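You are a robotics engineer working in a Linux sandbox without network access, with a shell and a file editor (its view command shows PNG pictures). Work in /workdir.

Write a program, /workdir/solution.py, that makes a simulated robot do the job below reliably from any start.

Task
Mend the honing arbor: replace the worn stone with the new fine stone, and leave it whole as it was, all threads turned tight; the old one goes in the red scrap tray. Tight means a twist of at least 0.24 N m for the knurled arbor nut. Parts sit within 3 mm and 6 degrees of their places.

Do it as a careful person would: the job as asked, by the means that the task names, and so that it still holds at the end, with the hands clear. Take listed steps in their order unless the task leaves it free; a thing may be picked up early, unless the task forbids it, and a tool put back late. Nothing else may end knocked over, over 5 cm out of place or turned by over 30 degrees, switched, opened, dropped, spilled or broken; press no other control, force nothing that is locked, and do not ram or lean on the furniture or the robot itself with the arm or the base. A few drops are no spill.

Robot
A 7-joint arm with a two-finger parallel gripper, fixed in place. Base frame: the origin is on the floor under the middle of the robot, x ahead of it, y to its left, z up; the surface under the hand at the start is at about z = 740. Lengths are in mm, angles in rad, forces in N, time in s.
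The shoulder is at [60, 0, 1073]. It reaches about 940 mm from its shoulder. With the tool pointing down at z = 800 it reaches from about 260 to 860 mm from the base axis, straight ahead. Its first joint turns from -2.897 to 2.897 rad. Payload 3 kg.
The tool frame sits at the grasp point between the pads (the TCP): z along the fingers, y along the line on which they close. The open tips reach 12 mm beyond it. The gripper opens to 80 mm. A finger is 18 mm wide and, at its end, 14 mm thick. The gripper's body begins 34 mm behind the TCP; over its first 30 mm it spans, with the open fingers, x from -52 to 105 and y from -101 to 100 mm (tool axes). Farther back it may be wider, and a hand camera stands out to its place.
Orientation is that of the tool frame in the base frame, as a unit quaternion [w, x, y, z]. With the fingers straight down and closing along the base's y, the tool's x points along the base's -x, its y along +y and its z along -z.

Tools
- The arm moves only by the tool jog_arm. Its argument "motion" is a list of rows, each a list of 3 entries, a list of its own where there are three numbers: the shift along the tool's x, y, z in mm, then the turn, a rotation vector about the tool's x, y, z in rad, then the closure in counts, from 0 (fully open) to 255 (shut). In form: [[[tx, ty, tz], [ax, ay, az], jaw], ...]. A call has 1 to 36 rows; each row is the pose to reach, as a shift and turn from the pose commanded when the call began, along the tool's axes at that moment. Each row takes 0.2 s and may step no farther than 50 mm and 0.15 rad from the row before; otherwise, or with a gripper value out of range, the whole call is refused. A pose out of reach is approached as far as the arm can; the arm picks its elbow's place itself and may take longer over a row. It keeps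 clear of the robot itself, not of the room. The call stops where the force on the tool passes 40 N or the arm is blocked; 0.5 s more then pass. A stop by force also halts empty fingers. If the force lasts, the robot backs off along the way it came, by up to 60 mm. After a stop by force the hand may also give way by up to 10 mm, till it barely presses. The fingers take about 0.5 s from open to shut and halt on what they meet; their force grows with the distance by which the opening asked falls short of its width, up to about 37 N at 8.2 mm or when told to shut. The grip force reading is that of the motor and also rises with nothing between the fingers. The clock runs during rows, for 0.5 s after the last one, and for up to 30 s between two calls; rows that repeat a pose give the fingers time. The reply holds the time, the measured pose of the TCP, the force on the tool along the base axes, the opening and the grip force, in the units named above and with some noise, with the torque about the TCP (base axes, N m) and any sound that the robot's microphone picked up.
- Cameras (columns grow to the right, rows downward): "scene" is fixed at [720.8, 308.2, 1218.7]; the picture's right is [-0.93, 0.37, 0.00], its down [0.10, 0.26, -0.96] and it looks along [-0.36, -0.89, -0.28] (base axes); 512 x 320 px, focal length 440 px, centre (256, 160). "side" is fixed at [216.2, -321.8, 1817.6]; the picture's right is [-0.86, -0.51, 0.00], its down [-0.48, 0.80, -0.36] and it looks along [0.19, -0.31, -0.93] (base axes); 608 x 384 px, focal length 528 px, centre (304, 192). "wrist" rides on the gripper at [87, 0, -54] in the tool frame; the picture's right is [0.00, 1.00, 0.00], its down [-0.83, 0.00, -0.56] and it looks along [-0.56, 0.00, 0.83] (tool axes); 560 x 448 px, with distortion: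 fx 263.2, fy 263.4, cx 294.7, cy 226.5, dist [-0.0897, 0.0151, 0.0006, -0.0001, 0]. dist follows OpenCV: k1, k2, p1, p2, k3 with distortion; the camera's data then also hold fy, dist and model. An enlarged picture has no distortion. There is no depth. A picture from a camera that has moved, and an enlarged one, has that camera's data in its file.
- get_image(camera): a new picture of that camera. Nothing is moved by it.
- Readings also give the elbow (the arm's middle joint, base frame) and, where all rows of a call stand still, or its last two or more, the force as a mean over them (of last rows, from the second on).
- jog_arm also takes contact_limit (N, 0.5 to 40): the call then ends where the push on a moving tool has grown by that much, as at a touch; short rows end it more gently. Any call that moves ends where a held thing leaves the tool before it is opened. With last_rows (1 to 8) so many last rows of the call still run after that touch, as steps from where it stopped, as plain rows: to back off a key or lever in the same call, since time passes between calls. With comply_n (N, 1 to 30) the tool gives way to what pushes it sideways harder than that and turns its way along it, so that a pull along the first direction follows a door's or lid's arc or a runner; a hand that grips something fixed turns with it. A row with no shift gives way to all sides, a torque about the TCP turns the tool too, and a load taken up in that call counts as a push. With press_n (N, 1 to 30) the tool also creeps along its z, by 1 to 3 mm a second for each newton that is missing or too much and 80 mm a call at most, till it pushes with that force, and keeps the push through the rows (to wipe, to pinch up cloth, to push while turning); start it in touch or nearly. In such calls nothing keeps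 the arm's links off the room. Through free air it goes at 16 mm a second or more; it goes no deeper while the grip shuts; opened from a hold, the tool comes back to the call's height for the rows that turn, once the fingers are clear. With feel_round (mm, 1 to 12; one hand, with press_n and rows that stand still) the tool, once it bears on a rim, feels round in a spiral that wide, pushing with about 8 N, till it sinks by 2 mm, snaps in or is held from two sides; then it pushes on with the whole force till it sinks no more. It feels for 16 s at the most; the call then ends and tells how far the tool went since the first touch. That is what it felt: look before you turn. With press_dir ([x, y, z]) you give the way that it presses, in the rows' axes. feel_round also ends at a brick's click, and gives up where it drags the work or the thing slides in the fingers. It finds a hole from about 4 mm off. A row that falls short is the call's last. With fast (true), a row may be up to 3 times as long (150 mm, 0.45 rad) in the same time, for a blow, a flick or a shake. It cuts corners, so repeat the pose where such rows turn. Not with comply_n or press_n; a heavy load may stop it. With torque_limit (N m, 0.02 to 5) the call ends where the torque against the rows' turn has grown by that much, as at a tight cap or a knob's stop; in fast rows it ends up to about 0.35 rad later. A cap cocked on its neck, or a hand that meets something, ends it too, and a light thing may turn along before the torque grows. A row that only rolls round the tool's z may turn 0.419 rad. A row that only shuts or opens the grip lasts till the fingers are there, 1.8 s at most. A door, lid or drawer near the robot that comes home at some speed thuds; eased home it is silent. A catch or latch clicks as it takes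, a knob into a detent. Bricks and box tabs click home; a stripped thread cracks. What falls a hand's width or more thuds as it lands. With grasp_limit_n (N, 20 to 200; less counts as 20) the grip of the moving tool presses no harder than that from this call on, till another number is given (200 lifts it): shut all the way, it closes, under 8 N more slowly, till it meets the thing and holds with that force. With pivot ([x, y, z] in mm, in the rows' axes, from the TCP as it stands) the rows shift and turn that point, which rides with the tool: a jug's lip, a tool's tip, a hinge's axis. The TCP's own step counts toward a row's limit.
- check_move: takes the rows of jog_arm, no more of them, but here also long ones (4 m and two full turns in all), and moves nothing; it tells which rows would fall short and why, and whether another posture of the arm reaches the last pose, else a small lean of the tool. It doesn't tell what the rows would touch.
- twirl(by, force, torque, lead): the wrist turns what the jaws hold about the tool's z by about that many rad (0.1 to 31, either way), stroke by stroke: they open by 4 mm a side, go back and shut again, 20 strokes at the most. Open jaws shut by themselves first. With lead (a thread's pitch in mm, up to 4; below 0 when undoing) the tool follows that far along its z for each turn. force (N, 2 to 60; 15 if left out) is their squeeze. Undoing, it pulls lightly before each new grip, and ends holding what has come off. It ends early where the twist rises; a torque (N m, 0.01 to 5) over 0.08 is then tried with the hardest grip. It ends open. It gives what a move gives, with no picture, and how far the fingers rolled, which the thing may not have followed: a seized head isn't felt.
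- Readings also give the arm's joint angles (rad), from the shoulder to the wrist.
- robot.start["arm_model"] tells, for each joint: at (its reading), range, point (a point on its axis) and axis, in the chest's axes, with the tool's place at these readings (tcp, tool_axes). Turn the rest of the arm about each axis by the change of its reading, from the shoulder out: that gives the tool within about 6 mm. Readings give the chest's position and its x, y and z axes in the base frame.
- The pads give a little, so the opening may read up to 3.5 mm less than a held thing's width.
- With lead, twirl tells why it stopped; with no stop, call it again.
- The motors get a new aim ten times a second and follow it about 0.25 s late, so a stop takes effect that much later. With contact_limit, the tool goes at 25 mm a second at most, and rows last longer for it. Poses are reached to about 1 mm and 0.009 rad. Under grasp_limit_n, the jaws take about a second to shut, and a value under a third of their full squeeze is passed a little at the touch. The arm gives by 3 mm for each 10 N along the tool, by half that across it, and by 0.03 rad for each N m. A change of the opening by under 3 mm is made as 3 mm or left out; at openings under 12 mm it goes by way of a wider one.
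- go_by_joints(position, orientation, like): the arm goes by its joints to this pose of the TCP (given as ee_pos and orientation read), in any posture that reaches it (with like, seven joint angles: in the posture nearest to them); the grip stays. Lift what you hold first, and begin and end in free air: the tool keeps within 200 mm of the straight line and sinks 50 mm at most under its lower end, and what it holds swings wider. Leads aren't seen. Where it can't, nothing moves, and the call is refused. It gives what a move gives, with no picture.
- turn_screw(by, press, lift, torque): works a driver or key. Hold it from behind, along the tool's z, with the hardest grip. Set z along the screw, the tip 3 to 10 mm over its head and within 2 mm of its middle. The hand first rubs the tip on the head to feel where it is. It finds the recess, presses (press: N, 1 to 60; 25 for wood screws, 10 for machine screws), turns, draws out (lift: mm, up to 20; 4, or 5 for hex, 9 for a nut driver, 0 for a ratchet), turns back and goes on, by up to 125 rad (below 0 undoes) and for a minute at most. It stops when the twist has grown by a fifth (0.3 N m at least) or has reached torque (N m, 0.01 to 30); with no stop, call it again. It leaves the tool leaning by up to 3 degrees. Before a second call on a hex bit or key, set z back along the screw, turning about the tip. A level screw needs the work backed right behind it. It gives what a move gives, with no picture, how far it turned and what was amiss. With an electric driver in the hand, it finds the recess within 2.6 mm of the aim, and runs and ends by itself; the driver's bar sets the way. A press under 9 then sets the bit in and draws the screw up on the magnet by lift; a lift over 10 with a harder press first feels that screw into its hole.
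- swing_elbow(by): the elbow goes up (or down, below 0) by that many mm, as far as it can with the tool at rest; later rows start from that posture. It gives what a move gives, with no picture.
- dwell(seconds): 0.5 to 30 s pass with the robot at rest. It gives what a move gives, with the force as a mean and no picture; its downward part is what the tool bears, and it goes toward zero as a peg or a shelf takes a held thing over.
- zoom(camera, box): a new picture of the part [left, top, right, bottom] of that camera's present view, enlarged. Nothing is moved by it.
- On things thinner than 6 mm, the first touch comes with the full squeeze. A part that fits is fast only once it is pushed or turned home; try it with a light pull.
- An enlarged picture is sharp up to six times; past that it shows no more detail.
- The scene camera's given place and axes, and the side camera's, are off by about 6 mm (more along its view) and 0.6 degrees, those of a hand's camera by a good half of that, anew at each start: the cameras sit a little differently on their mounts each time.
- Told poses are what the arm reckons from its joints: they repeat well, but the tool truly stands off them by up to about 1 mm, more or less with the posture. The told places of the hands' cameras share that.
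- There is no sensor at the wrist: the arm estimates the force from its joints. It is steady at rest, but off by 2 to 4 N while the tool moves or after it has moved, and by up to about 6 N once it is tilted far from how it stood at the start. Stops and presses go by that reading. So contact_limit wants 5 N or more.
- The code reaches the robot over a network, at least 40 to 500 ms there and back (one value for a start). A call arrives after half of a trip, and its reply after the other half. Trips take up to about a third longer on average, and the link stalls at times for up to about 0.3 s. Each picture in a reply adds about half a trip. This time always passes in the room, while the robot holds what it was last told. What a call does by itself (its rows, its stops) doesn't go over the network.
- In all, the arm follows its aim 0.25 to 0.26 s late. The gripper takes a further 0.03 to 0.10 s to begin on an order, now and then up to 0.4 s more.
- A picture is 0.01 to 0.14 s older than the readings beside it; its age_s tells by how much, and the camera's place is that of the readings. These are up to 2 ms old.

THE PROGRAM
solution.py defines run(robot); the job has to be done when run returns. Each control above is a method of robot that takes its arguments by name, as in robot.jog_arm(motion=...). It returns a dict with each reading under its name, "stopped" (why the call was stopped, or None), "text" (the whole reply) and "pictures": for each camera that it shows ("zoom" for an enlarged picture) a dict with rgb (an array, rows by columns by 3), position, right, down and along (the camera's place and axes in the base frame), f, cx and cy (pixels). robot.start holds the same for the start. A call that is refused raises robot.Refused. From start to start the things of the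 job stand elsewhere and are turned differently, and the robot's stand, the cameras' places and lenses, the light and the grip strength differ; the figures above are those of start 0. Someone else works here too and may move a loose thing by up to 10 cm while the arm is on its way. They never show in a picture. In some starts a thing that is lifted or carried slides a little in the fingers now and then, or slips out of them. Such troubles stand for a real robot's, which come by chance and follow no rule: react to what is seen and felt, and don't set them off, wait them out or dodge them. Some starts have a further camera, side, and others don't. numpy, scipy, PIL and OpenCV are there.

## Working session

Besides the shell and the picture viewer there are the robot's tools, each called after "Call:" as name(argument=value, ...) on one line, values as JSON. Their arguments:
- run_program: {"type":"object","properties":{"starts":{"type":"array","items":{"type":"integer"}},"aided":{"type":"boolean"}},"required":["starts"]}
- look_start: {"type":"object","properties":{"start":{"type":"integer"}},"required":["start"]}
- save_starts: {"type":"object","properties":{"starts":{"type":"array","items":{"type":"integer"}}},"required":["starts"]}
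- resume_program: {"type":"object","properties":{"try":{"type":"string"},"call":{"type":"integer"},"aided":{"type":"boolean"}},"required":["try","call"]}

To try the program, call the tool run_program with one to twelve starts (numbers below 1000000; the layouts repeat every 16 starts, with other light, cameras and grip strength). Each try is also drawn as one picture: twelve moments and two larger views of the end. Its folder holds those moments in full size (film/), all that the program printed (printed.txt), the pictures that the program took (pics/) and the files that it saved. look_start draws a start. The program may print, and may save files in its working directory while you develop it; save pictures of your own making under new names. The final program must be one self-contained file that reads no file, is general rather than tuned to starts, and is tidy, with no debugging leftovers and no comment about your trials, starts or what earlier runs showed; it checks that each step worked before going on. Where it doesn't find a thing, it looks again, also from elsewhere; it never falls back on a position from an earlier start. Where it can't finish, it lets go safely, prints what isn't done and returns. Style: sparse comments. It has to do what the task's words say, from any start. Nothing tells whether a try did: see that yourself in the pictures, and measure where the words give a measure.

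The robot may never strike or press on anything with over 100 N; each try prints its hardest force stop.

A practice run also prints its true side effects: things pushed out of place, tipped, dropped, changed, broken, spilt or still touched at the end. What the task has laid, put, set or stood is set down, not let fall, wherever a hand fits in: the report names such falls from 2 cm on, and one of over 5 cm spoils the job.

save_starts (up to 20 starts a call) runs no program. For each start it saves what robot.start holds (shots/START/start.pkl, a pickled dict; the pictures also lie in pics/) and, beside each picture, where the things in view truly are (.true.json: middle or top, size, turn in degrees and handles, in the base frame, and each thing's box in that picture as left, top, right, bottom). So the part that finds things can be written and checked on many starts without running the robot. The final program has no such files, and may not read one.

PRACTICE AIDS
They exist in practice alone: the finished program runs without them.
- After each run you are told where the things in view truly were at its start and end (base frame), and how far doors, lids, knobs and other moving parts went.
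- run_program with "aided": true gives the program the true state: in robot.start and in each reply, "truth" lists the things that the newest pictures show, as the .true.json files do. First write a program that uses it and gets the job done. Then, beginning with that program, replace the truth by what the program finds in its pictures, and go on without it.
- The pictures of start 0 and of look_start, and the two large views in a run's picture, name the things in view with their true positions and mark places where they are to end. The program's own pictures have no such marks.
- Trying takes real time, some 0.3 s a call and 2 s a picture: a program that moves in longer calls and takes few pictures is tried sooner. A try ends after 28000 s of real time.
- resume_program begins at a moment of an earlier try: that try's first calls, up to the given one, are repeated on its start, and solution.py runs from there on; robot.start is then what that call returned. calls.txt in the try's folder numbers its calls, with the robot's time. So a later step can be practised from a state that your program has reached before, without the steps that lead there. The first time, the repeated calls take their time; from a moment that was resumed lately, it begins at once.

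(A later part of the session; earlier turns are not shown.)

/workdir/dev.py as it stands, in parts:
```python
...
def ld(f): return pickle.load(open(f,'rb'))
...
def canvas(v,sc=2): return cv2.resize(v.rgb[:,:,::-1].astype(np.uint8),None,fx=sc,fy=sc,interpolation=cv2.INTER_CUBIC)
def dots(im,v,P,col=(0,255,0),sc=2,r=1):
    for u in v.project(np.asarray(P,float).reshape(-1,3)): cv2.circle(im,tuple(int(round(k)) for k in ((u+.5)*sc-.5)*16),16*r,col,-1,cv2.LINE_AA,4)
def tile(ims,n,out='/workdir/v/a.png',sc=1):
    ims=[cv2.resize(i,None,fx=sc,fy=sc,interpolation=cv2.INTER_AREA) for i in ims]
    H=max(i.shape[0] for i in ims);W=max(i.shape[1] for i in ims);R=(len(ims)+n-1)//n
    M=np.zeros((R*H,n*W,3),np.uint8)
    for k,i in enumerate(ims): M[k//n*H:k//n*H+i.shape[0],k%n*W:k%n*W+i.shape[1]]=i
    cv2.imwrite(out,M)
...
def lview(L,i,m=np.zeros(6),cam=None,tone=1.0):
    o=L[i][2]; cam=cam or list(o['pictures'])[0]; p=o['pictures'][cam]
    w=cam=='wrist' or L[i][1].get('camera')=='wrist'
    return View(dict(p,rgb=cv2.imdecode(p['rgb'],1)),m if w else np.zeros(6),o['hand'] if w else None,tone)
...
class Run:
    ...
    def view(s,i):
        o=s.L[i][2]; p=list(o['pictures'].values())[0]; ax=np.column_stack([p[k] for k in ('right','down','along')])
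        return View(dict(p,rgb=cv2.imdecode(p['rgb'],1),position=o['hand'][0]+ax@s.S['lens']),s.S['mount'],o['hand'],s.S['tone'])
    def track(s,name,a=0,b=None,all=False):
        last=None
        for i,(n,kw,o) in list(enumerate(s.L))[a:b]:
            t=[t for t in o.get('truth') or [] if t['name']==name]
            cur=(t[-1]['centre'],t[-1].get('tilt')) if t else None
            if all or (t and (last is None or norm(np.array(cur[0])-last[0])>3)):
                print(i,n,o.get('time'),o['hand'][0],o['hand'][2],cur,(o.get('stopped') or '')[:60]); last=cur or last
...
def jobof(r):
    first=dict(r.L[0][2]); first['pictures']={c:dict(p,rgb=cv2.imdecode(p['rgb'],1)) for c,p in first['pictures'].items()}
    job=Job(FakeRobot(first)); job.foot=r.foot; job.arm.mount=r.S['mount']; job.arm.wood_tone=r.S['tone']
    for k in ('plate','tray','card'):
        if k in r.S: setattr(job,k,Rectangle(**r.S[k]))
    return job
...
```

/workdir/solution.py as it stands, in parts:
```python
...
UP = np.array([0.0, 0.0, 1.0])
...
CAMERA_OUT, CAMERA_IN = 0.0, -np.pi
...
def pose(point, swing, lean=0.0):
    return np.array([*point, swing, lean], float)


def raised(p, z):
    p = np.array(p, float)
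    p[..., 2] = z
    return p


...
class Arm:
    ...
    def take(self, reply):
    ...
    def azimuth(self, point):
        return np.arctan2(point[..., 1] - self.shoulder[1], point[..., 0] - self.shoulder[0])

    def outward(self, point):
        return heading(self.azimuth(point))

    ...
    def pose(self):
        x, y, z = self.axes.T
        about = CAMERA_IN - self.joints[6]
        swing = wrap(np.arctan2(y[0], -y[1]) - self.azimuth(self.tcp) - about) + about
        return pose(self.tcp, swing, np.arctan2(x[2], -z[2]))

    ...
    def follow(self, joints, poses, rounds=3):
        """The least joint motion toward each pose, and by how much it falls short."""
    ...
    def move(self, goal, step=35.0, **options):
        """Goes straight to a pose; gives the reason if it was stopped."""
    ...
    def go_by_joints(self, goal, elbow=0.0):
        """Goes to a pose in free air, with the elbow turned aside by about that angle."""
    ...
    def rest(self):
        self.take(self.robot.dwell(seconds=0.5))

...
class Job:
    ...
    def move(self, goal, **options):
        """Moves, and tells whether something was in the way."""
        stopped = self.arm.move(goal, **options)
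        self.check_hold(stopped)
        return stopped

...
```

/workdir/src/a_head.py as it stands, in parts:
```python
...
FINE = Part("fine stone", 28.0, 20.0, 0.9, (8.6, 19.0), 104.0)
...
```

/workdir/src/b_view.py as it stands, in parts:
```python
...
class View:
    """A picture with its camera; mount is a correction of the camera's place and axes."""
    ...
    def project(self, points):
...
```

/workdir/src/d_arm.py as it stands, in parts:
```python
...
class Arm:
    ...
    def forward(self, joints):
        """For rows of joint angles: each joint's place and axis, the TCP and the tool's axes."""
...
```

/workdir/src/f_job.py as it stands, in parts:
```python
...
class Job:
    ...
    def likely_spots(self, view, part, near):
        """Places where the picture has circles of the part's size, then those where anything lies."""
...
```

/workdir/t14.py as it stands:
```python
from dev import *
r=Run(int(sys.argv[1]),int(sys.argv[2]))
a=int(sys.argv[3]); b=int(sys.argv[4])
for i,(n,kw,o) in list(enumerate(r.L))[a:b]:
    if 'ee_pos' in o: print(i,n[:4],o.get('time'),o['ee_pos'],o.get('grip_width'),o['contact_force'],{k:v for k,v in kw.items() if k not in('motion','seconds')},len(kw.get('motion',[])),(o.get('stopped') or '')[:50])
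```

Call:
run_program(starts=[21,30,24,25,26,28,29,31], aided=true)

```text
start 21: the program ran to its end; ended at 21 s after 16 calls; force stops 0; side effects: none; picture: runs/032_start21/film.png
truly, at the start (base frame, mm): wheel flange middle [200.0, 700.0, 805.0], turned 0.0 degrees; coarse stone middle [200.0, 700.0, 820.0], turned 0.0 degrees; brass spacer ring middle [200.0, 700.0, 837.0], turned 0.0 degrees; fine stone middle [336.0, 643.0, 750.0], turned -33.0 degrees; wheel flange middle [200.0, 700.0, 869.0], turned 0.0 degrees; clamping sleeve middle [200.0, 700.0, 883.0], turned 0.0 degrees; knurled arbor nut middle [200.0, 700.0, 900.0], turned 0.0 degrees; worn stone middle [200.0, 700.0, 854.0], turned 0.0 degrees; red scrap tray inside top [-5.0, 775.0, 744.0], turned 0.0 degrees
truly, at the end (base frame, mm): wheel flange middle [200.0, 700.0, 805.0], turned 0.0 degrees; coarse stone middle [200.0, 700.0, 820.0], turned 0.0 degrees; brass spacer ring middle [200.0, 700.0, 837.0], turned 0.0 degrees; fine stone middle [336.0, 643.0, 750.0], turned -33.0 degrees; wheel flange middle [200.0, 700.0, 869.0], turned 0.0 degrees; clamping sleeve middle [200.0, 700.0, 883.0], turned 0.0 degrees; knurled arbor nut middle [200.0, 700.0, 900.0], turned 0.0 degrees; worn stone middle [200.0, 700.0, 854.0], turned 0.0 degrees; red scrap tray inside top [-5.0, 775.0, 744.0], turned 0.0 degrees
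[0] Trying again, since it found no way there; nothing moved.
[1] Trying again, since it found no way there; nothing moved.
[2] Trying again, since it found no way there; nothing moved.
[3] Trying again, since it found no way there; nothing moved.
[4] Trying again, since it found no way there; nothing moved.
[5] Trying again, since it found no way there; nothing moved.
[6] Trying again, since it found no way there; nothing moved.
[7] Stopped, since it found no way there; nothing moved. Not done: find the arbor; look over the bench; find the fine stone; take off the nut; take off the sleeve; take off the flange; lay the worn stone in the scrap tray; put on the fine stone; put on the flange; put on the sleeve; screw on the nut; tighten the nut; see that the worn stone is still in the tray.

start 30: the program ran to its end; ended at 738 s after 402 calls; force stops 1, the hardest at 40 N; side effects: none; picture: runs/032_start30/film.png
truly, at the start (base frame, mm): wheel flange middle [636.0, 424.0, 805.0], turned -45.0 degrees; coarse stone middle [636.0, 424.0, 820.0], turned -45.0 degrees; brass spacer ring middle [636.0, 424.0, 837.0], turned -45.0 degrees; fine stone middle [823.0, 451.0, 750.0], turned 117.0 degrees; wheel flange middle [636.0, 424.0, 869.0], turned -45.0 degrees; clamping sleeve middle [636.0, 424.0, 883.0], turned -45.0 degrees; knurled arbor nut middle [636.0, 424.0, 900.0], turned -45.0 degrees; worn stone middle [636.0, 424.0, 854.0], turned -45.0 degrees; red scrap tray inside top [544.0, 622.0, 744.0], turned -45.0 degrees
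truly, at the end (base frame, mm): wheel flange middle [636.0, 424.0, 805.0], turned -47.0 degrees; coarse stone middle [636.0, 424.0, 820.0], turned -47.0 degrees; brass spacer ring middle [636.0, 424.0, 837.0], turned -48.0 degrees; fine stone middle [637.0, 425.0, 854.0], turned 121.0 degrees; wheel flange middle [636.0, 424.0, 869.0], turned -36.0 degrees; clamping sleeve middle [637.0, 424.0, 883.0], turned -50.0 degrees; knurled arbor nut middle [636.0, 424.0, 900.0], turned 36.0 degrees; worn stone middle [545.0, 619.0, 754.0], turned -104.0 degrees; red scrap tray inside top [544.0, 622.0, 744.0], turned -45.0 degrees; scrap tray middle [544.0, 622.0, 755.0], turned -45.0 degrees; leaflet middle [897.0, 677.0, 873.0], turned -37.0 degrees
[398] The twist 0.54 0.13
[402] Done.

start 24: the program ran to its end; ended at 748 s after 456 calls; force stops 0; side effects: none; picture: runs/032_start24/film.png
truly, at the start (base frame, mm): wheel flange middle [200.0, 700.0, 805.0], turned 0.0 degrees; coarse stone middle [200.0, 700.0, 820.0], turned 0.0 degrees; fine stone middle [264.0, 544.0, 750.0], turned -118.0 degrees; wheel flange middle [200.0, 700.0, 869.0], turned 0.0 degrees; clamping sleeve middle [200.0, 700.0, 883.0], turned 0.0 degrees; knurled arbor nut middle [200.0, 700.0, 900.0], turned 0.0 degrees; worn stone middle [200.0, 700.0, 854.0], turned 0.0 degrees; red scrap tray inside top [-5.0, 775.0, 744.0], turned 0.0 degrees
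truly, at the end (base frame, mm): coarse stone middle [200.0, 700.0, 820.0], turned -2.0 degrees; fine stone middle [200.0, 700.0, 854.0], turned 114.0 degrees; wheel flange middle [200.0, 700.0, 869.0], turned 1.0 degrees; clamping sleeve middle [200.0, 700.0, 883.0], turned -65.0 degrees; knurled arbor nut middle [200.0, 700.0, 900.0], turned 115.0 degrees; worn stone middle [-5.0, 777.0, 754.0], turned -148.0 degrees; red scrap tray inside top [-5.0, 775.0, 744.0], turned 0.0 degrees; scrap tray middle [-5.0, 775.0, 755.0], turned 0.0 degrees; leaflet middle [259.0, 1009.0, 873.0], turned -10.0 degrees
[249] Trying again, since the fine stone slipped out of the fingers.
[289] Trying again, since the flange slipped out of the fingers.
[451] The twist 0.37 0.82
[456] Done.

start 25: the program ran to its end; ended at 763 s after 412 calls; force stops 0; side effects: none; picture: runs/032_start25/film.png
truly, at the start (base frame, mm): wheel flange middle [636.0, 424.0, 805.0], turned -45.0 degrees; coarse stone middle [636.0, 424.0, 820.0], turned -45.0 degrees; brass spacer ring middle [636.0, 424.0, 837.0], turned -45.0 degrees; fine stone middle [726.0, 475.0, 750.0], turned 40.0 degrees; wheel flange middle [636.0, 424.0, 869.0], turned -45.0 degrees; clamping sleeve middle [636.0, 424.0, 883.0], turned -45.0 degrees; knurled arbor nut middle [636.0, 424.0, 900.0], turned -45.0 degrees; worn stone middle [636.0, 424.0, 854.0], turned -45.0 degrees; red scrap tray inside top [544.0, 622.0, 744.0], turned -45.0 degrees
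truly, at the end (base frame, mm): wheel flange middle [637.0, 424.0, 805.0], turned -47.0 degrees; coarse stone middle [637.0, 424.0, 820.0], turned -47.0 degrees; brass spacer ring middle [637.0, 424.0, 837.0], turned -48.0 degrees; fine stone middle [637.0, 424.0, 854.0], turned 44.0 degrees; wheel flange middle [636.0, 425.0, 869.0], turned -49.0 degrees; clamping sleeve middle [637.0, 424.0, 883.0], turned -81.0 degrees; knurled arbor nut middle [636.0, 424.0, 900.0], turned 36.0 degrees; worn stone middle [544.0, 622.0, 754.0], turned 91.0 degrees; red scrap tray inside top [544.0, 622.0, 744.0], turned -45.0 degrees; scrap tray middle [544.0, 622.0, 755.0], turned -45.0 degrees
[407] The twist 0.47 0.23
[412] Done.

start 26: the program ran to its end; ended at 845 s after 427 calls; force stops 0; side effects: none; picture: runs/032_start26/film.png
truly, at the start (base frame, mm): wheel flange middle [354.0, -636.0, 805.0], turned -135.0 degrees; coarse stone middle [354.0, -636.0, 820.0], turned -135.0 degrees; brass spacer ring middle [354.0, -636.0, 837.0], turned -135.0 degrees; fine stone middle [222.0, -853.0, 750.0], turned -137.0 degrees; wheel flange middle [354.0, -636.0, 869.0], turned -135.0 degrees; clamping sleeve middle [354.0, -636.0, 883.0], turned -135.0 degrees; knurled arbor nut middle [354.0, -636.0, 900.0], turned -135.0 degrees; worn stone middle [354.0, -636.0, 854.0], turned -135.0 degrees; red scrap tray inside top [552.0, -544.0, 744.0], turned -135.0 degrees
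truly, at the end (base frame, mm): wheel flange middle [354.0, -636.0, 805.0], turned -137.0 degrees; coarse stone middle [354.0, -636.0, 820.0], turned -137.0 degrees; brass spacer ring middle [354.0, -636.0, 837.0], turned -138.0 degrees; fine stone middle [354.0, -636.0, 854.0], turned -113.0 degrees; wheel flange middle [353.0, -636.0, 869.0], turned 152.0 degrees; clamping sleeve middle [354.0, -637.0, 883.0], turned -168.0 degrees; knurled arbor nut middle [354.0, -636.0, 900.0], turned -24.0 degrees; worn stone middle [553.0, -545.0, 754.0], turned 21.0 degrees; red scrap tray inside top [552.0, -544.0, 744.0], turned -135.0 degrees; leaflet middle [531.0, -852.0, 873.0], turned -140.0 degrees; scrap tray middle [552.0, -544.0, 755.0], turned -135.0 degrees
[143] Trying again, since the flange slipped out of the fingers.
[283] Trying again, since the sleeve slipped out of the fingers.
[422] The twist 0.43 0.71
[427] Done.

start 28: the program ran to its end; ended at 596 s after 373 calls; force stops 0; side effects: none; picture: runs/032_start28/film.png
truly, at the start (base frame, mm): wheel flange middle [700.0, -100.0, 805.0], turned -90.0 degrees; coarse stone middle [700.0, -100.0, 820.0], turned -90.0 degrees; brass spacer ring middle [700.0, -100.0, 837.0], turned -90.0 degrees; fine stone middle [805.0, -236.0, 750.0], turned 126.0 degrees; wheel flange middle [700.0, -100.0, 869.0], turned -90.0 degrees; clamping sleeve middle [700.0, -100.0, 883.0], turned -90.0 degrees; knurled arbor nut middle [700.0, -100.0, 900.0], turned -90.0 degrees; worn stone middle [700.0, -100.0, 854.0], turned -90.0 degrees; red scrap tray inside top [775.0, 105.0, 744.0], turned -90.0 degrees
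truly, at the end (base frame, mm): wheel flange middle [700.0, -100.0, 805.0], turned -90.0 degrees; coarse stone middle [700.0, -100.0, 820.0], turned -90.0 degrees; brass spacer ring middle [700.0, -100.0, 837.0], turned -90.0 degrees; fine stone middle [639.0, -197.0, 756.0], turned -139.0 degrees; wheel flange middle [701.0, -326.0, 745.0], turned -108.0 degrees; clamping sleeve middle [595.0, -248.0, 749.0], turned -99.0 degrees; knurled arbor nut middle [599.0, 49.0, 748.0], turned 96.0 degrees; worn stone middle [774.0, 104.0, 754.0], turned -148.0 degrees; red scrap tray inside top [775.0, 105.0, 744.0], turned -90.0 degrees; scrap tray middle [775.0, 105.0, 755.0], turned -90.0 degrees; leaflet middle [1026.0, -158.0, 873.0], turned -104.0 degrees
[372] Stopped, since the fine stone was not found. Not done: put on the fine stone; put on the flange; put on the sleeve; screw on the nut; tighten the nut; see that the worn stone is still in the tray.

start 29: the program ran to its end; ended at 641 s after 426 calls; force stops 0; side effects: none; picture: runs/032_start29/film.png
truly, at the start (base frame, mm): wheel flange middle [700.0, -100.0, 805.0], turned -90.0 degrees; coarse stone middle [700.0, -100.0, 820.0], turned -90.0 degrees; brass spacer ring middle [700.0, -100.0, 837.0], turned -90.0 degrees; fine stone middle [799.0, -142.0, 750.0], turned -116.0 degrees; wheel flange middle [700.0, -100.0, 869.0], turned -90.0 degrees; clamping sleeve middle [700.0, -100.0, 883.0], turned -90.0 degrees; knurled arbor nut middle [700.0, -100.0, 900.0], turned -90.0 degrees; worn stone middle [700.0, -100.0, 854.0], turned -90.0 degrees; red scrap tray inside top [775.0, 105.0, 744.0], turned -90.0 degrees
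truly, at the end (base frame, mm): wheel flange middle [700.0, -100.0, 805.0], turned -93.0 degrees; coarse stone middle [700.0, -100.0, 820.0], turned -93.0 degrees; brass spacer ring middle [700.0, -100.0, 837.0], turned -94.0 degrees; fine stone middle [700.0, -100.0, 854.0], turned -145.0 degrees; wheel flange middle [700.0, -100.0, 869.0], turned -110.0 degrees; clamping sleeve middle [700.0, -100.0, 883.0], turned -50.0 degrees; knurled arbor nut middle [700.0, -100.0, 900.0], turned 30.0 degrees; worn stone middle [774.0, 102.0, 754.0], turned -103.0 degrees; red scrap tray inside top [775.0, 105.0, 744.0], turned -90.0 degrees; leaflet middle [984.0, -141.0, 873.0], turned -88.0 degrees; scrap tray middle [775.0, 105.0, 755.0], turned -90.0 degrees
[421] The twist 0.57 0.04
[426] Done.

start 31: the program ran to its end; ended at 749 s after 418 calls; force stops 1, the hardest at 40 N; side effects: none; picture: runs/032_start31/film.png
truly, at the start (base frame, mm): wheel flange middle [750.0, -100.0, 805.0], turned -90.0 degrees; coarse stone middle [750.0, -100.0, 820.0], turned -90.0 degrees; brass spacer ring middle [750.0, -100.0, 837.0], turned -90.0 degrees; fine stone middle [845.0, -152.0, 750.0], turned -60.0 degrees; wheel flange middle [750.0, -100.0, 869.0], turned -90.0 degrees; clamping sleeve middle [750.0, -100.0, 883.0], turned -90.0 degrees; knurled arbor nut middle [750.0, -100.0, 900.0], turned -90.0 degrees; worn stone middle [750.0, -100.0, 854.0], turned -90.0 degrees; red scrap tray inside top [825.0, 105.0, 744.0], turned -90.0 degrees
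truly, at the end (base frame, mm): coarse stone middle [750.0, -100.0, 820.0], turned -93.0 degrees; brass spacer ring middle [750.0, -100.0, 837.0], turned -93.0 degrees; fine stone middle [750.0, -100.0, 854.0], turned -61.0 degrees; wheel flange middle [750.0, -100.0, 869.0], turned -94.0 degrees; clamping sleeve middle [750.0, -100.0, 883.0], turned -94.0 degrees; knurled arbor nut middle [750.0, -100.0, 900.0], turned -29.0 degrees; worn stone middle [826.0, 104.0, 754.0], turned -149.0 degrees; red scrap tray inside top [825.0, 105.0, 744.0], turned -90.0 degrees; scrap tray middle [825.0, 105.0, 755.0], turned -90.0 degrees; leaflet middle [1065.0, -112.0, 873.0], turned -100.0 degrees
[414] The twist 0.4 0.39
[418] Done.
```

```bash
cd /workdir && for s in 30 31; do grep -B4 -A3 "STOP.*force" runs/032_start$s/notes.txt | cut -c1-190; echo; done; sed -n '/deliver fine/,$p' runs/032_start28/notes.txt | cut -c1-130 | head -34; python3 - <<'E'
from dev import *
r=Run(32,28); r.track('fine stone')
for s in (30,31):
    r=Run(32,s)
    for i,(n,kw,o) in enumerate(r.L):
        st=o.get('stopped') or ''
        if st and 'as much as' not in st and 'torque grew' not in st: print(s,i,n,st[:200],o['ee_pos'],o['contact_force'],o['joint angles'],o['grip_width'])
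E
```

```text
[356|674] on shaft? nut [ 0.16 -0.26  0.01] 0.81
[359|679] grasp nut [15.  0.  0.] [-19. -18. -17.] 1 22
[362|682] on shaft? nut [ 0.05 -0.29  0.04] 0.76
[366|686] on shaft? nut [ 0.12 -0.17  0.13] 0.75
[369|695] STOP stopped in row 16: the force on the tool passed its limit at 40 N (the readings are from after the stop); the commanded pose is now the measured one
[386|715] twist [0.2  0.25 0.14 0.4  0.62 0.5  0.27 0.24 0.16 0.38 0.1  0.45 0.27 0.22 0.07 0.28]
[398|729] twist [-0.05 -0.1   0.01 -0.06  0.01 -0.01 -0.03 -0.1   0.03 -0.03]
[398|729] The twist 0.54 0.13

[372|684] on shaft? nut [ 0.05 -0.04  0.27] 0.77
[375|689] grasp nut [15.  0.  0.] [-19. -18. -17.] 1 22
[378|692] on shaft? nut [-0.34 -0.06  0.26] 0.7
[382|696] on shaft? nut [0.   0.14 0.39] 0.68
[385|706] STOP stopped in row 19: the force on the tool passed its limit at 40 N (the readings are from after the stop); the commanded pose is now the measured one
[402|725] twist [ 0.13  0.19  0.38  0.55  0.44  0.33  0.19  0.12  0.52  0.52  0.35 -0.05  0.24  0.02  0.34  0.59]
[414|740] twist [-0.01  0.    0.04  0.09  0.07  0.1   0.1   0.03  0.08  0.12]
[414|740] The twist 0.4 0.39

[200|312] deliver fine stone [36. 42. 45.]
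[200|312] grasp fine stone [-285.02   36.      0.  ] [inf inf  4.] 5 183
[207|332] loose? fine stone [ 783.04 -226.14  748.83]  0.06 False
[207|332] loose? fine stone [ 811.69 -217.91  766.79] [-0.82  0.57 -0.01] 0.11 False
[216|352] loose? fine stone [ 795.6  -174.84  748.87]  0.7 True
[216|352] grasp fine stone [-15.  -4.   0.] [86. 87. 89.] 1 74
[219|358] loose? fine stone [ 794.18 -172.92  748.39]  0.83 True
[222|365] gripped fine stone 55.0 [-0.57 -0.82  0.07]
[225|368] hold fine stone [-0.16 -0.04  3.94] moved [-0.22 -0.04 -0.07] 0.1 0.8
[225|368] carry None
[225|368] carry (array([ 574.55, -375.64,  738.8 ]), array([-15.  ,  -3.95]), array([-22., -21., -20.]), 1)
[228|373] hold fine stone [-0.13 -0.04  3.94] moved [ 0.02 -0.04 -0.  ] -0.3 0.82
[232|380] set down fine stone [0.2  0.55 0.18]
[236|384] loose? fine stone [ 574.5  -375.36  748.75]  0.8 True
[236|384] grasp fine stone [-120.01   36.      0.  ] [-16. -15. -14.] 1 478
[239|391] loose? fine stone [ 574.9  -375.85  748.8 ]  0.71 True
[242|397] gripped fine stone 55.0 [ 0.34  0.42 -0.19]
[245|400] hold fine stone [-1.   -0.01  6.79] moved [ 0.01 -0.01 -0.16] -0.4 0.73
[245|400] carry (array([ 699.55, -100.64,  842.8 ]), array([-120.  ,   35.62]), array([-0.,  1.,  2.]), 1)
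[246|403] STOP stopped in row 6: the held thing left the tool; the commanded pose is now the measured one
[254|417] loose? fine stone [ 636.97 -202.33  748.78]  0.39 True
[254|417] loose? fine stone [ 652.45 -195.94  766.87] [ 1.   -0.01 -0.  ] 0.24 True
[254|417] loose? fine stone [ 638.88 -198.8   755.8 ] [-0.01 -0.22  0.98] 0.78 True
[256|420] loose? fine stone [598.52  42.93 748.81]  0.15 False
[256|420] loose? fine stone [604.77  50.08 766.8 ] [ 0.82  0.57 -0.03] 0.29 False
[256|420] loose? fine stone [604.59  46.73 755.78] [-0.22 -0.12  0.97] 0.23 False
[258|424] loose? fine stone [ 637.03 -202.12  748.8 ]  0.37 True
[258|424] loose? fine stone [ 640.66 -196.35  766.74] [1.   0.02 0.05] 0.22 True
[258|424] loose? fine stone [ 638.82 -198.76  755.87] [-0.01 -0.22  0.98] 0.77 True
[260|427] loose? fine stone [ 701.67 -322.68  748.82]  0.19 False
[260|427] loose? fine stone [ 704.04 -313.29  766.83] [ 0.38  0.92 -0.01] 0.17 False
[260|427] loose? fine stone [ 702.84 -321.1   755.67] [-0.03  0.16  0.99] 0.26 False
[262|430] loose? fine stone [672.58 -92.81 761.8 ]  0.2 False
[262|430] loose? fine stone [645.76 -98.76 779.77] [-0.98  0.18 -0.01] 0.3 False
0 start 0.0 [ 464.3   -7.2 1143.2] 80.0 ([805.0, -236.0, 750.0], 0) 
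205 jog_arm 331.0 [ 803.9 -239.8  804.9] 75.5 ([803.0, -223.0, 750.0], 0) 
206 dwell 332.2 [ 803.8 -239.6  804.9] 75.5 ([796.0, -173.0, 750.0], 0) 
223 jog_arm 367.0 [ 793.3 -174.   801.9] 55.0 ([794.0, -174.0, 800.0], 0) 
226 jog_arm 371.9 [ 574.  -376.1  802.5] 55.0 ([574.0, -376.0, 800.0], 1) 
230 jog_arm 377.0 [ 574.9 -376.   758.4] 55.0 ([575.0, -376.0, 756.0], 0) 
231 jog_arm 379.0 [ 575.  -375.4  752.9] 55.0 ([575.0, -376.0, 750.0], 0) stopped in row 7: the force on the tool changed by as much a
243 jog_arm 399.2 [ 578.2 -373.7  805. ] 55.0 ([576.0, -375.0, 800.0], 0) 
246 jog_arm 403.0 [ 646.4 -219.   886.4] 0.0 ([639.0, -197.0, 756.0], 167) stopped in row 6: the held thing left the tool; the commande
30 369 jog_arm stopped in row 16: the force on the tool passed its limit at 40 N (the readings are from after the stop); the commanded pose is now the measured one [636.9, 423.9, 906.0] [-0.8, -1.5, 2.9] [0.175, 0.794, 0.604, 1.464, -0.483, 1.035, -1.431] 35.5
31 385 jog_arm stopped in row 19: the force on the tool passed its limit at 40 N (the readings are from after the stop); the commanded pose is now the measured one [750.1, -100.3, 905.6] [3.4, 2.6, -2.1] [-0.532, 0.695, 0.478, 1.573, -0.367, 0.965, -1.082] 35.6
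```

```bash
cd /workdir && grep "loose? fine stone \[ 6[34]" runs/032_start28/notes.txt | awk '$(NF-1)>0.45' | cut -c1-110; python3 t14.py 32 28 262 285 | cut -c1-90 | grep -v dwel; python3 - <<'E'
from dev import *
r=Run(32,28); job=jobof(r); job.lies={}
i=[k for k in range(247,256) if r.L[k][0]=='get_image'][0]
print(np.array(job.likely_spots(r.view(i),FINE,np.array([646,-219,886.]))))
r=Run(32,21)
for i in range(3): print(r.L[i][0],r.L[i][2].get('joint angles'))
E
```

```text
[254|417] loose? fine stone [ 638.88 -198.8   755.8 ] [-0.01 -0.22  0.98] 0.78 True
[258|424] loose? fine stone [ 638.82 -198.76  755.87] [-0.01 -0.22  0.98] 0.77 True
[267|440] loose? fine stone [ 639.02 -200.89  748.83]  0.49 True
[269|441] loose? fine stone [ 639.06 -200.87  748.81]  0.49 True
[274|448] loose? fine stone [ 639.71 -199.62  757.24] [-0.01 -0.22  0.98] 0.84 True
[278|454] loose? fine stone [ 639.73 -199.54  757.32] [-0.01 -0.22  0.98] 0.84 True
[287|470] loose? fine stone [ 639.06 -200.6   748.85]  0.52 True
[289|471] loose? fine stone [ 639.08 -200.5   748.84]  0.51 True
[294|477] loose? fine stone [ 637.48 -200.    755.5 ] [ 0.05 -0.22  0.98] 0.56 True
[296|481] loose? fine stone [ 637.38 -200.06  755.53] [ 0.06 -0.22  0.97] 0.55 True
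[300|487] loose? fine stone [ 647.06 -118.4   779.75] [ 1.    0.   -0.01] 0.67 False
[305|496] loose? fine stone [ 638.88 -200.69  748.84]  0.51 True
[307|497] loose? fine stone [ 638.86 -200.7   748.84]  0.51 True
[312|503] loose? fine stone [ 638.34 -200.39  756.02] [-0.01 -0.22  0.98] 0.79 True
[314|507] loose? fine stone [ 638.33 -200.42  755.99] [-0.01 -0.22  0.98] 0.79 True
[323|522] loose? fine stone [ 639.03 -200.62  748.85]  0.5 True
[325|523] loose? fine stone [ 638.9  -200.58  748.85]  0.49 True
[330|532] loose? fine stone [ 640.6  -200.36  757.63] [-0.02 -0.22  0.98] 0.83 True
[332|534] loose? fine stone [ 640.57 -200.34  757.67] [-0.02 -0.22  0.98] 0.84 True
[341|549] loose? fine stone [ 639.31 -200.47  748.87]  0.53 True
[344|552] loose? fine stone [ 639.   -200.81  748.85]  0.51 True
[349|558] loose? fine stone [ 636.76 -200.05  754.68] [-0.01 -0.22  0.97] 0.73 True
[351|562] loose? fine stone [ 636.72 -200.09  754.71] [-0.01 -0.22  0.97] 0.73 True
[360|576] loose? fine stone [ 638.86 -200.68  748.84]  0.5 True
[362|578] loose? fine stone [ 638.82 -200.61  748.82]  0.5 True
265 jog_ 438.4 [552.6, -168.4, 967.8] 79.8 [-1.8, -0.6, -1.0] {} 6 
270 jog_ 444.1 [667.8, 76.2, 1079.1] 79.8 [-0.6, -2.3, -1.8] {} 9 
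[[ 637.77 -202.88  758.8 ]
 [ 772.77  104.62  758.8 ]
 [ 702.77 -322.88  758.8 ]
 [ 602.77   34.62  758.8 ]
 [ 640.27 -197.88  758.8 ]
 [ 702.77 -322.88  758.8 ]
 [ 650.27  -97.88  758.8 ]
 [ 892.77 -300.38  758.8 ]]
start [0.983, -0.649, 0.855, 2.11, 0.476, 1.501, 1.689]
jog_arm [0.983, -0.649, 0.855, 2.11, 0.476, 1.501, 1.689]
jog_arm [0.983, -0.649, 0.855, 2.11, 0.476, 1.501, 1.689]
```

```bash
cd /workdir && cat > x.py <<'E'
def run(robot):
    np.set_printoptions(precision=2, suppress=True, linewidth=200)
    arm = Arm(robot); point = np.array([200, 700, 740.])
    goal = pose(point - 190 * arm.outward(point) + UP * 340, CAMERA_IN); start = arm.pose
    def attempt(tag, g, elbow=0.0):
        try: arm.go_by_joints(g, elbow); print(tag, 'ok', arm.joints, arm.pose); return True
        except robot.Refused as e: print(tag, e)
    print(start, goal)
    rough = [arm.azimuth(goal), 0.3, 0, 1.8, 0, 1, CAMERA_IN - goal[3]]
    print(arm.follow(np.array([rough]), goal[None], rounds=20))
    attempt('goal', goal) or attempt('goal high', raised(goal, start[2])) or attempt('goal elbow', goal, .8) or attempt('same swing', pose(goal[:3], start[3] + .5)) or attempt('out', pose(start[:3] + 60 * arm.outward(start), start[3] + .5), .5)
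    attempt('goal', goal)
E
cat src/*.py x.py > solution.py; python3 - <<'E'
from dev import *
r=Run(32,28); tile([canvas(r.view(i),1) for i in (239,254,267)],3)
for s,a in ((30,369),(31,385)):
    print(np.array([o['contact_force'] for _,_,o in Run(32,s).L[a:a+18]]).T)
E
```

```text
[[-0.8  1.2  0.8  2.   1.3  1.5  1.7 -2.8 -0.8  1.3  0.7 -1.1  0.2 -2.8 -4.3 -4.2 -3.6 -2.1]
 [-1.5  1.7  0.1  1.6 -0.9  0.9 -0.3 -2.3 -1.3  0.4 -0.1 -1.2  0.  -0.2 -0.1 -0.3 -0.6  1.6]
 [ 2.9  1.8  2.   1.9  3.7  1.1  1.7  2.1  1.1  0.2  0.5  0.2 -0.4  0.5 -0.3  0.7  1.2  0.7]]
[[ 3.4  2.4  3.8  1.5  2.3  4.2  2.5  5.2  3.4  2.1  0.5  2.2  3.8  2.2  3.6  2.9  2.   2.3]
 [ 2.6  2.5  2.6  2.1  1.5  1.9  3.8  1.3  1.4  1.5  2.4  2.2  0.5  0.8  3.   3.3  0.4  0.5]
 [-2.1 -2.1 -1.3 -0.1 -1.8 -0.4 -1.8 -1.  -1.4 -0.4 -1.5 -0.5 -2.  -1.6 -1.4 -0.7 -1.  -0.2]]
```

Call:
run_program(starts=[21], aided=true)

```text
start 21: the program ran to its end; ended at 1 s after 6 calls; force stops 0; side effects: none; picture: runs/033_start21/film.png
truly, at the start (base frame, mm): wheel flange middle [200.0, 700.0, 805.0], turned 0.0 degrees; coarse stone middle [200.0, 700.0, 820.0], turned 0.0 degrees; brass spacer ring middle [200.0, 700.0, 837.0], turned 0.0 degrees; fine stone middle [336.0, 643.0, 750.0], turned -33.0 degrees; wheel flange middle [200.0, 700.0, 869.0], turned 0.0 degrees; clamping sleeve middle [200.0, 700.0, 883.0], turned 0.0 degrees; knurled arbor nut middle [200.0, 700.0, 900.0], turned 0.0 degrees; worn stone middle [200.0, 700.0, 854.0], turned 0.0 degrees; red scrap tray inside top [-5.0, 775.0, 744.0], turned 0.0 degrees
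truly, at the end (base frame, mm): wheel flange middle [200.0, 700.0, 805.0], turned 0.0 degrees; coarse stone middle [200.0, 700.0, 820.0], turned 0.0 degrees; brass spacer ring middle [200.0, 700.0, 837.0], turned 0.0 degrees; fine stone middle [336.0, 643.0, 750.0], turned -33.0 degrees; wheel flange middle [200.0, 700.0, 869.0], turned 0.0 degrees; clamping sleeve middle [200.0, 700.0, 883.0], turned 0.0 degrees; knurled arbor nut middle [200.0, 700.0, 900.0], turned 0.0 degrees; worn stone middle [200.0, 700.0, 854.0], turned 0.0 degrees; red scrap tray inside top [-5.0, 775.0, 744.0], turned 0.0 degrees
[-168.4   379.8  1197.2    -5.25    0.  ] [ 162.76  513.68 1080.     -3.14    0.  ]
(array([[ 1.37, -0.08, -0.  ,  2.14, -0.  ,  1.08,  0.  ]]), array([0.]))
goal it found no way there; nothing moved
goal high it found no way there; nothing moved
goal elbow it found no way there; nothing moved
same swing it found no way there; nothing moved
out it found no way there; nothing moved
goal it found no way there; nothing moved
```

View /workdir/v/a.png

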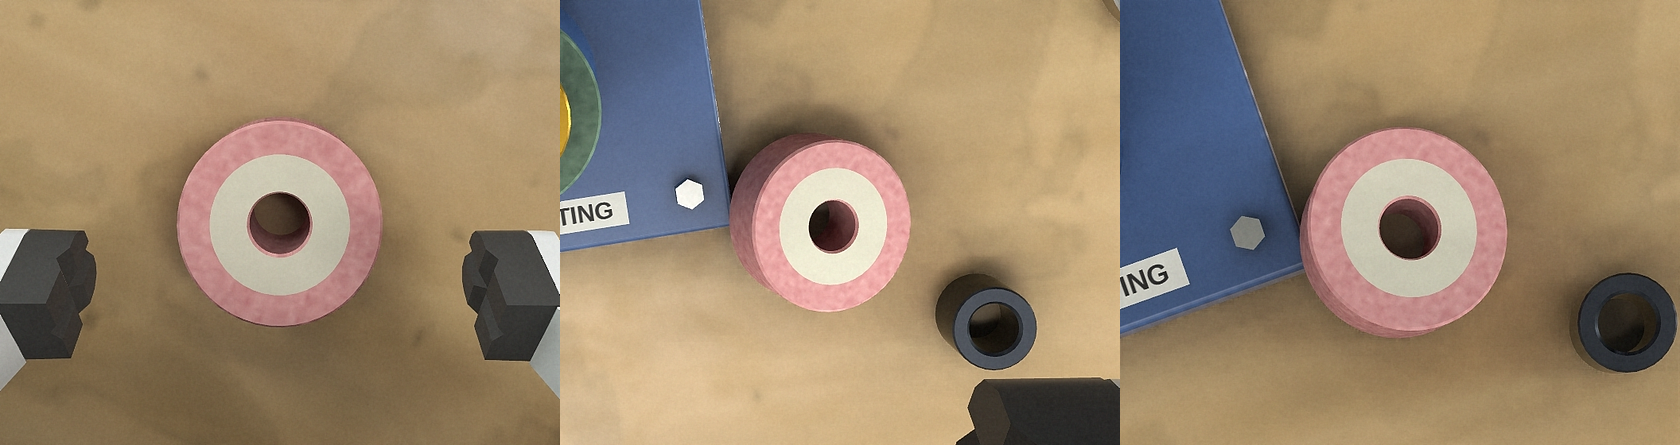

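```bash
cd /workdir && python3 - <<'E'
from dev import *
from scipy.optimize import least_squares
r=Run(29,21); S=lview(r.L,0,cam='scene'); W=lview(r.L,0,cam='wrist')
x=least_squares(lambda p:np.r_[S.project(p)-[52,243],W.project(p)-[185,112]],[-100,150,760.]); print(x.x,x.fun)
arm=jobof(r).arm if r.foot is not None else None
for i in (0,1,4):
    P=arm.forward(np.array([r.L[i][2]['joint angles']]))[0][0]; print(P[[2,3,4,5,6]].round().tolist())
print(r.L[0][2]['text'][:1500]); print(r.L[0][2].keys())
E
ls runs/029_start21/film
```

```text
[-161.66  171.27  728.93] [ 2.35  0.6  -1.64 -0.26]
[[-46.0, -159.0, 1325.0], [-74.0, -88.0, 1358.0], [-157.0, 292.0, 1404.0], [-157.0, 292.0, 1404.0], [-168.0, 380.0, 1297.0]]
[[-255.0, -5.0, 1090.0], [-254.0, 59.0, 1142.0], [-120.0, 350.0, 1369.0], [-120.0, 350.0, 1369.0], [-66.0, 419.0, 1262.0]]
[[-250.0, 50.0, 1109.0], [-234.0, 121.0, 1148.0], [-55.0, 430.0, 1312.0], [-55.0, 430.0, 1312.0], [5.0, 495.0, 1205.0]]
time: 0.0
ee_pos: [-168.4, 379.8, 1197.2]
orientation: [-0.001, 0.0, 1.0, 0.001]
contact_force: [0.0, 0.0, 0.0]
wrist_torque: [0.0, 0.0, 0.0]
grip_width: 80.0
grip_force: 0.1
joint angles: [0.983, -0.649, 0.855, 2.11, 0.476, 1.501, 1.689]
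elbow: [-73.9, -89.0, 1357.0]
chest position: [0.1, -0.0, 1073.1]
chest axes: [[1.0, 0.0, 0.0], [0.0, 1.0, 0.0], [0.0, 0.0, 1.0]]
dict_keys(['stopped', 'text', 'time', 'ee_pos', 'orientation', 'contact_force', 'wrist_torque', 'grip_width', 'grip_force', 'joint angles', 'elbow', 'chest position', 'chest axes', 'truth', 'arm_model', 'pictures', 'hand'])
00_0s.png
01_6s.png
02_11s.png
03_17s.png
04_23s.png
05_28s.png
06_39s.png
07_44s.png
08_49s.png
09_54s.png
10_59s.png
11_60s.png
```

```bash
cd /workdir && python3 - <<'E'
from dev import *
ims=[canvas(View(ld(f'shots/{s}/start.pkl')['pictures'][c]),1) for s,c in ((22,'wrist'),(30,'wrist'),(5,'wrist'),(22,'scene'),(20,'scene'),(37,'scene'))]
tile(ims,3,sc=.8)
E
```

```text
(no output)
```

View /workdir/v/a.png

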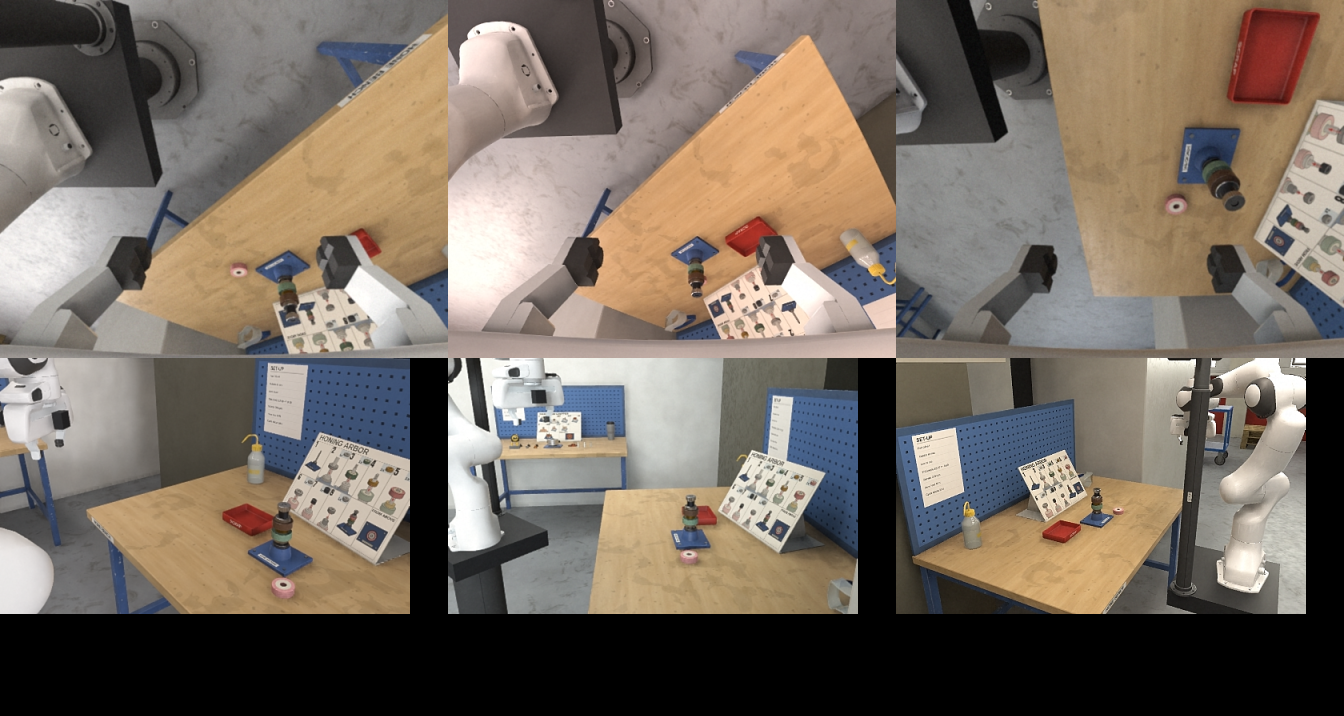

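```bash
cd /workdir && cat > x.py <<'E'
def run(robot):
    np.set_printoptions(precision=2, suppress=True, linewidth=200)
    arm = Arm(robot); point = np.array([200, 700, 740.])
    goal = pose(point - 190 * arm.outward(point) + UP * 340, CAMERA_IN); start = arm.pose
    def attempt(tag, g, elbow=0.0):
        try: arm.go_by_joints(g, elbow); print(tag, 'ok', arm.joints, arm.pose); return True
        except robot.Refused as e: print(tag, e)
    try:
        o = robot.swing_elbow(by=200); arm.take(o); print(arm.joints, o['elbow'], o['stopped'], o['text'][-250:])
    except robot.Refused as e: print('swing', e)
    if attempt('goal', goal): return
    for k in range(6):
        print(arm.move(arm.pose + [15, 8, 0, 0, 0], step=6), arm.joints, arm.tcp)
        if attempt('goal', goal): return
E
cat src/*.py x.py > solution.py
```

```text
(no output)
```

Call:
run_program(starts=[21], aided=true)

```text
start 21: the program ran to its end; ended at 13 s after 14 calls; force stops 0; side effects: none; picture: runs/034_start21/film.png
truly, at the start (base frame, mm): wheel flange middle [200.0, 700.0, 805.0], turned 0.0 degrees; coarse stone middle [200.0, 700.0, 820.0], turned 0.0 degrees; brass spacer ring middle [200.0, 700.0, 837.0], turned 0.0 degrees; fine stone middle [336.0, 643.0, 750.0], turned -33.0 degrees; wheel flange middle [200.0, 700.0, 869.0], turned 0.0 degrees; clamping sleeve middle [200.0, 700.0, 883.0], turned 0.0 degrees; knurled arbor nut middle [200.0, 700.0, 900.0], turned 0.0 degrees; worn stone middle [200.0, 700.0, 854.0], turned 0.0 degrees; red scrap tray inside top [-5.0, 775.0, 744.0], turned 0.0 degrees
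truly, at the end (base frame, mm): wheel flange middle [200.0, 700.0, 805.0], turned 0.0 degrees; coarse stone middle [200.0, 700.0, 820.0], turned 0.0 degrees; brass spacer ring middle [200.0, 700.0, 837.0], turned 0.0 degrees; fine stone middle [336.0, 643.0, 750.0], turned -33.0 degrees; wheel flange middle [200.0, 700.0, 869.0], turned 0.0 degrees; clamping sleeve middle [200.0, 700.0, 883.0], turned 0.0 degrees; knurled arbor nut middle [200.0, 700.0, 900.0], turned 0.0 degrees; worn stone middle [200.0, 700.0, 854.0], turned 0.0 degrees; red scrap tray inside top [-5.0, 775.0, 744.0], turned 0.0 degrees
[ 1.02 -0.62  0.83  2.11  0.45  1.49  1.71] [-65.0, -87.2, 1362.0] None .1
joint angles: [1.025, -0.623, 0.834, 2.114, 0.45, 1.487, 1.714]
elbow: [-65.0, -87.2, 1362.0]
out of reach, approached as far as the arm can: row 1
chest position: [0.1, -0.0, 1073.1]
chest axes: [[1.0, 0.0, 0.0], [0.0, 1.0, 0.0], [0.0, 0.0, 1.0]]
goal it found no way there; nothing moved
None [ 0.68 -0.88  0.95  2.09  0.68  1.64  1.51] [-153.3  388.1 1197.2]
goal it found no way there; nothing moved
None [ 0.56 -0.96  0.96  2.07  0.75  1.71  1.45] [-138.   395.5 1197.2]
goal it found no way there; nothing moved
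None [ 0.39 -1.12  0.96  2.05  0.87  1.83  1.35] [-122.7  403.9 1196.8]
goal it found no way there; nothing moved
None [ 0.2  -1.3   0.92  2.02  1.    2.    1.25] [-108.3  411.4 1197.3]
goal it found no way there; nothing moved
None [ 0.09 -1.38  0.89  2.01  1.06  2.08  1.21] [ -93.   419.3 1197.1]
goal it found no way there; nothing moved
None [-0.02 -1.46  0.85  1.99  1.11  2.15  1.17] [ -78.4  427.4 1197.3]
goal it found no way there; nothing moved
```

```bash
cd /workdir && cat > x.py <<'E'
def run(robot):
    import pickle
    np.set_printoptions(precision=2, suppress=True, linewidth=200)
    arm = Arm(robot); P = []
    for p in (pose([300, 330, 1400], 0.5, -1.0), pose([60, 480, 1400], -0.2, -1.0)):
        arm.go_by_joints(p); print(arm.joints, arm.pose); arm.rest()
        P.append(robot.get_image(camera="wrist")["pictures"]["wrist"])
    pickle.dump(P, open('p.pkl', 'wb'))
E
cat src/*.py x.py > solution.py
```

```text
(no output)
```

Call:
run_program(starts=[7], aided=true)

```text
start 7: the program crashed; ended at 0 s after 1 calls; force stops 0; side effects: none; picture: runs/035_start7/film.png
truly, at the start (base frame, mm): coarse stone middle [750.0, -100.0, 820.0], turned -90.0 degrees; brass spacer ring middle [750.0, -100.0, 837.0], turned -90.0 degrees; fine stone middle [652.0, -98.0, 750.0], turned -88.0 degrees; wheel flange middle [750.0, -100.0, 869.0], turned -90.0 degrees; clamping sleeve middle [750.0, -100.0, 883.0], turned -90.0 degrees; knurled arbor nut middle [750.0, -100.0, 900.0], turned -90.0 degrees; worn stone middle [750.0, -100.0, 854.0], turned -90.0 degrees; red scrap tray inside top [825.0, 105.0, 744.0], turned -90.0 degrees
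truly, at the end (base frame, mm): coarse stone middle [750.0, -100.0, 820.0], turned -90.0 degrees; brass spacer ring middle [750.0, -100.0, 837.0], turned -90.0 degrees; fine stone middle [652.0, -98.0, 750.0], turned -88.0 degrees; wheel flange middle [750.0, -100.0, 869.0], turned -90.0 degrees; clamping sleeve middle [750.0, -100.0, 883.0], turned -90.0 degrees; knurled arbor nut middle [750.0, -100.0, 900.0], turned -90.0 degrees; worn stone middle [750.0, -100.0, 854.0], turned -90.0 degrees; red scrap tray inside top [825.0, 105.0, 744.0], turned -90.0 degrees
Traceback (most recent call last):
  File "solution.py", line 1586, in run
    arm.go_by_joints(p); print(arm.joints, arm.pose); arm.rest()
    ~~~~~~~~~~~~~~~~^^^
  File "solution.py", line 715, in go_by_joints
    self.take(self.robot.go_by_joints(position=goal[:3].tolist(), orientation=orientation.tolist(),
              ~~~~~~~~~~~~~~~~~~~~~~~^^^^^^^^^^^^^^^^^^^^^^^^^^^^^^^^^^^^^^^^^^^^^^^^^^^^^^^^^^^^^^
Refused: it found no way there; nothing moved
```

```bash
cd /workdir && python3 - <<'E'
from dev import *
ims=[]
for p in ld('runs/035_start7/p.pkl'):
    v=View(p); im=canvas(v,1); dots(im,v,[[-162,171,z] for z in range(800,2001,100)],sc=1,r=2); dots(im,v,[[-162,171,1500]],(0,0,255),sc=1,r=3); ims.append(im)
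tile(ims,2)
E
```

```text
Traceback (most recent call last):
  File "<stdin>", line 3, in <module>
  File "/workdir/dev.py", line 4, in ld
    def ld(f): return pickle.load(open(f,'rb'))
                                  ~~~~^^^^^^^^
FileNotFoundError: [Errno 2] No such file or directory: 'runs/035_start7/p.pkl'
```

View /workdir/v/a.png

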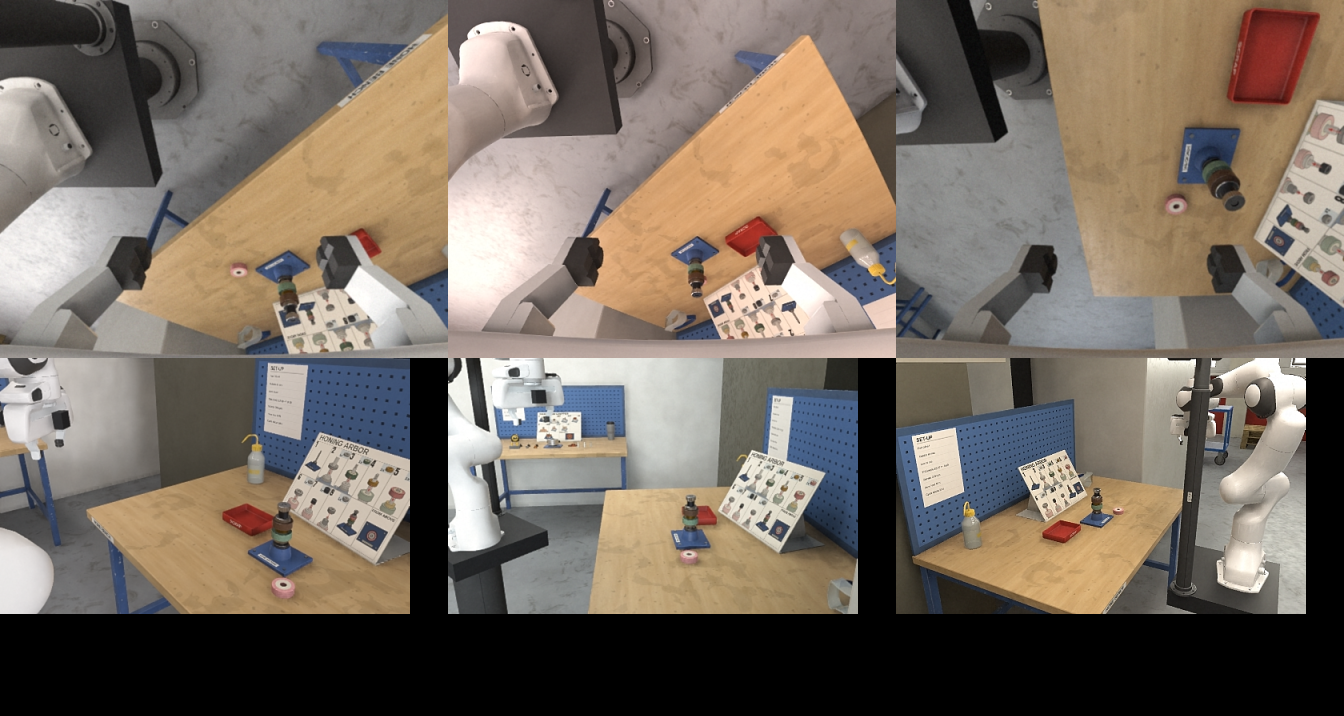

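```bash
cd /workdir && cat > x.py <<'E'
def run(robot):
    import pickle
    np.set_printoptions(precision=2, suppress=True, linewidth=200)
    arm = Arm(robot); P = []
    arm.move(pose([400, 330, 1250], 0.3, 0))
    for p in (pose([400, 330, 1250], 0.3, -1.0), pose([100, 480, 1250], -0.2, -1.0)):
        print(arm.move(p), arm.joints, arm.pose); arm.rest()
        P.append(robot.get_image(camera="wrist")["pictures"]["wrist"])
    pickle.dump(P, open('p.pkl', 'wb'))
E
cat src/*.py x.py > solution.py
```

```text
(no output)
```

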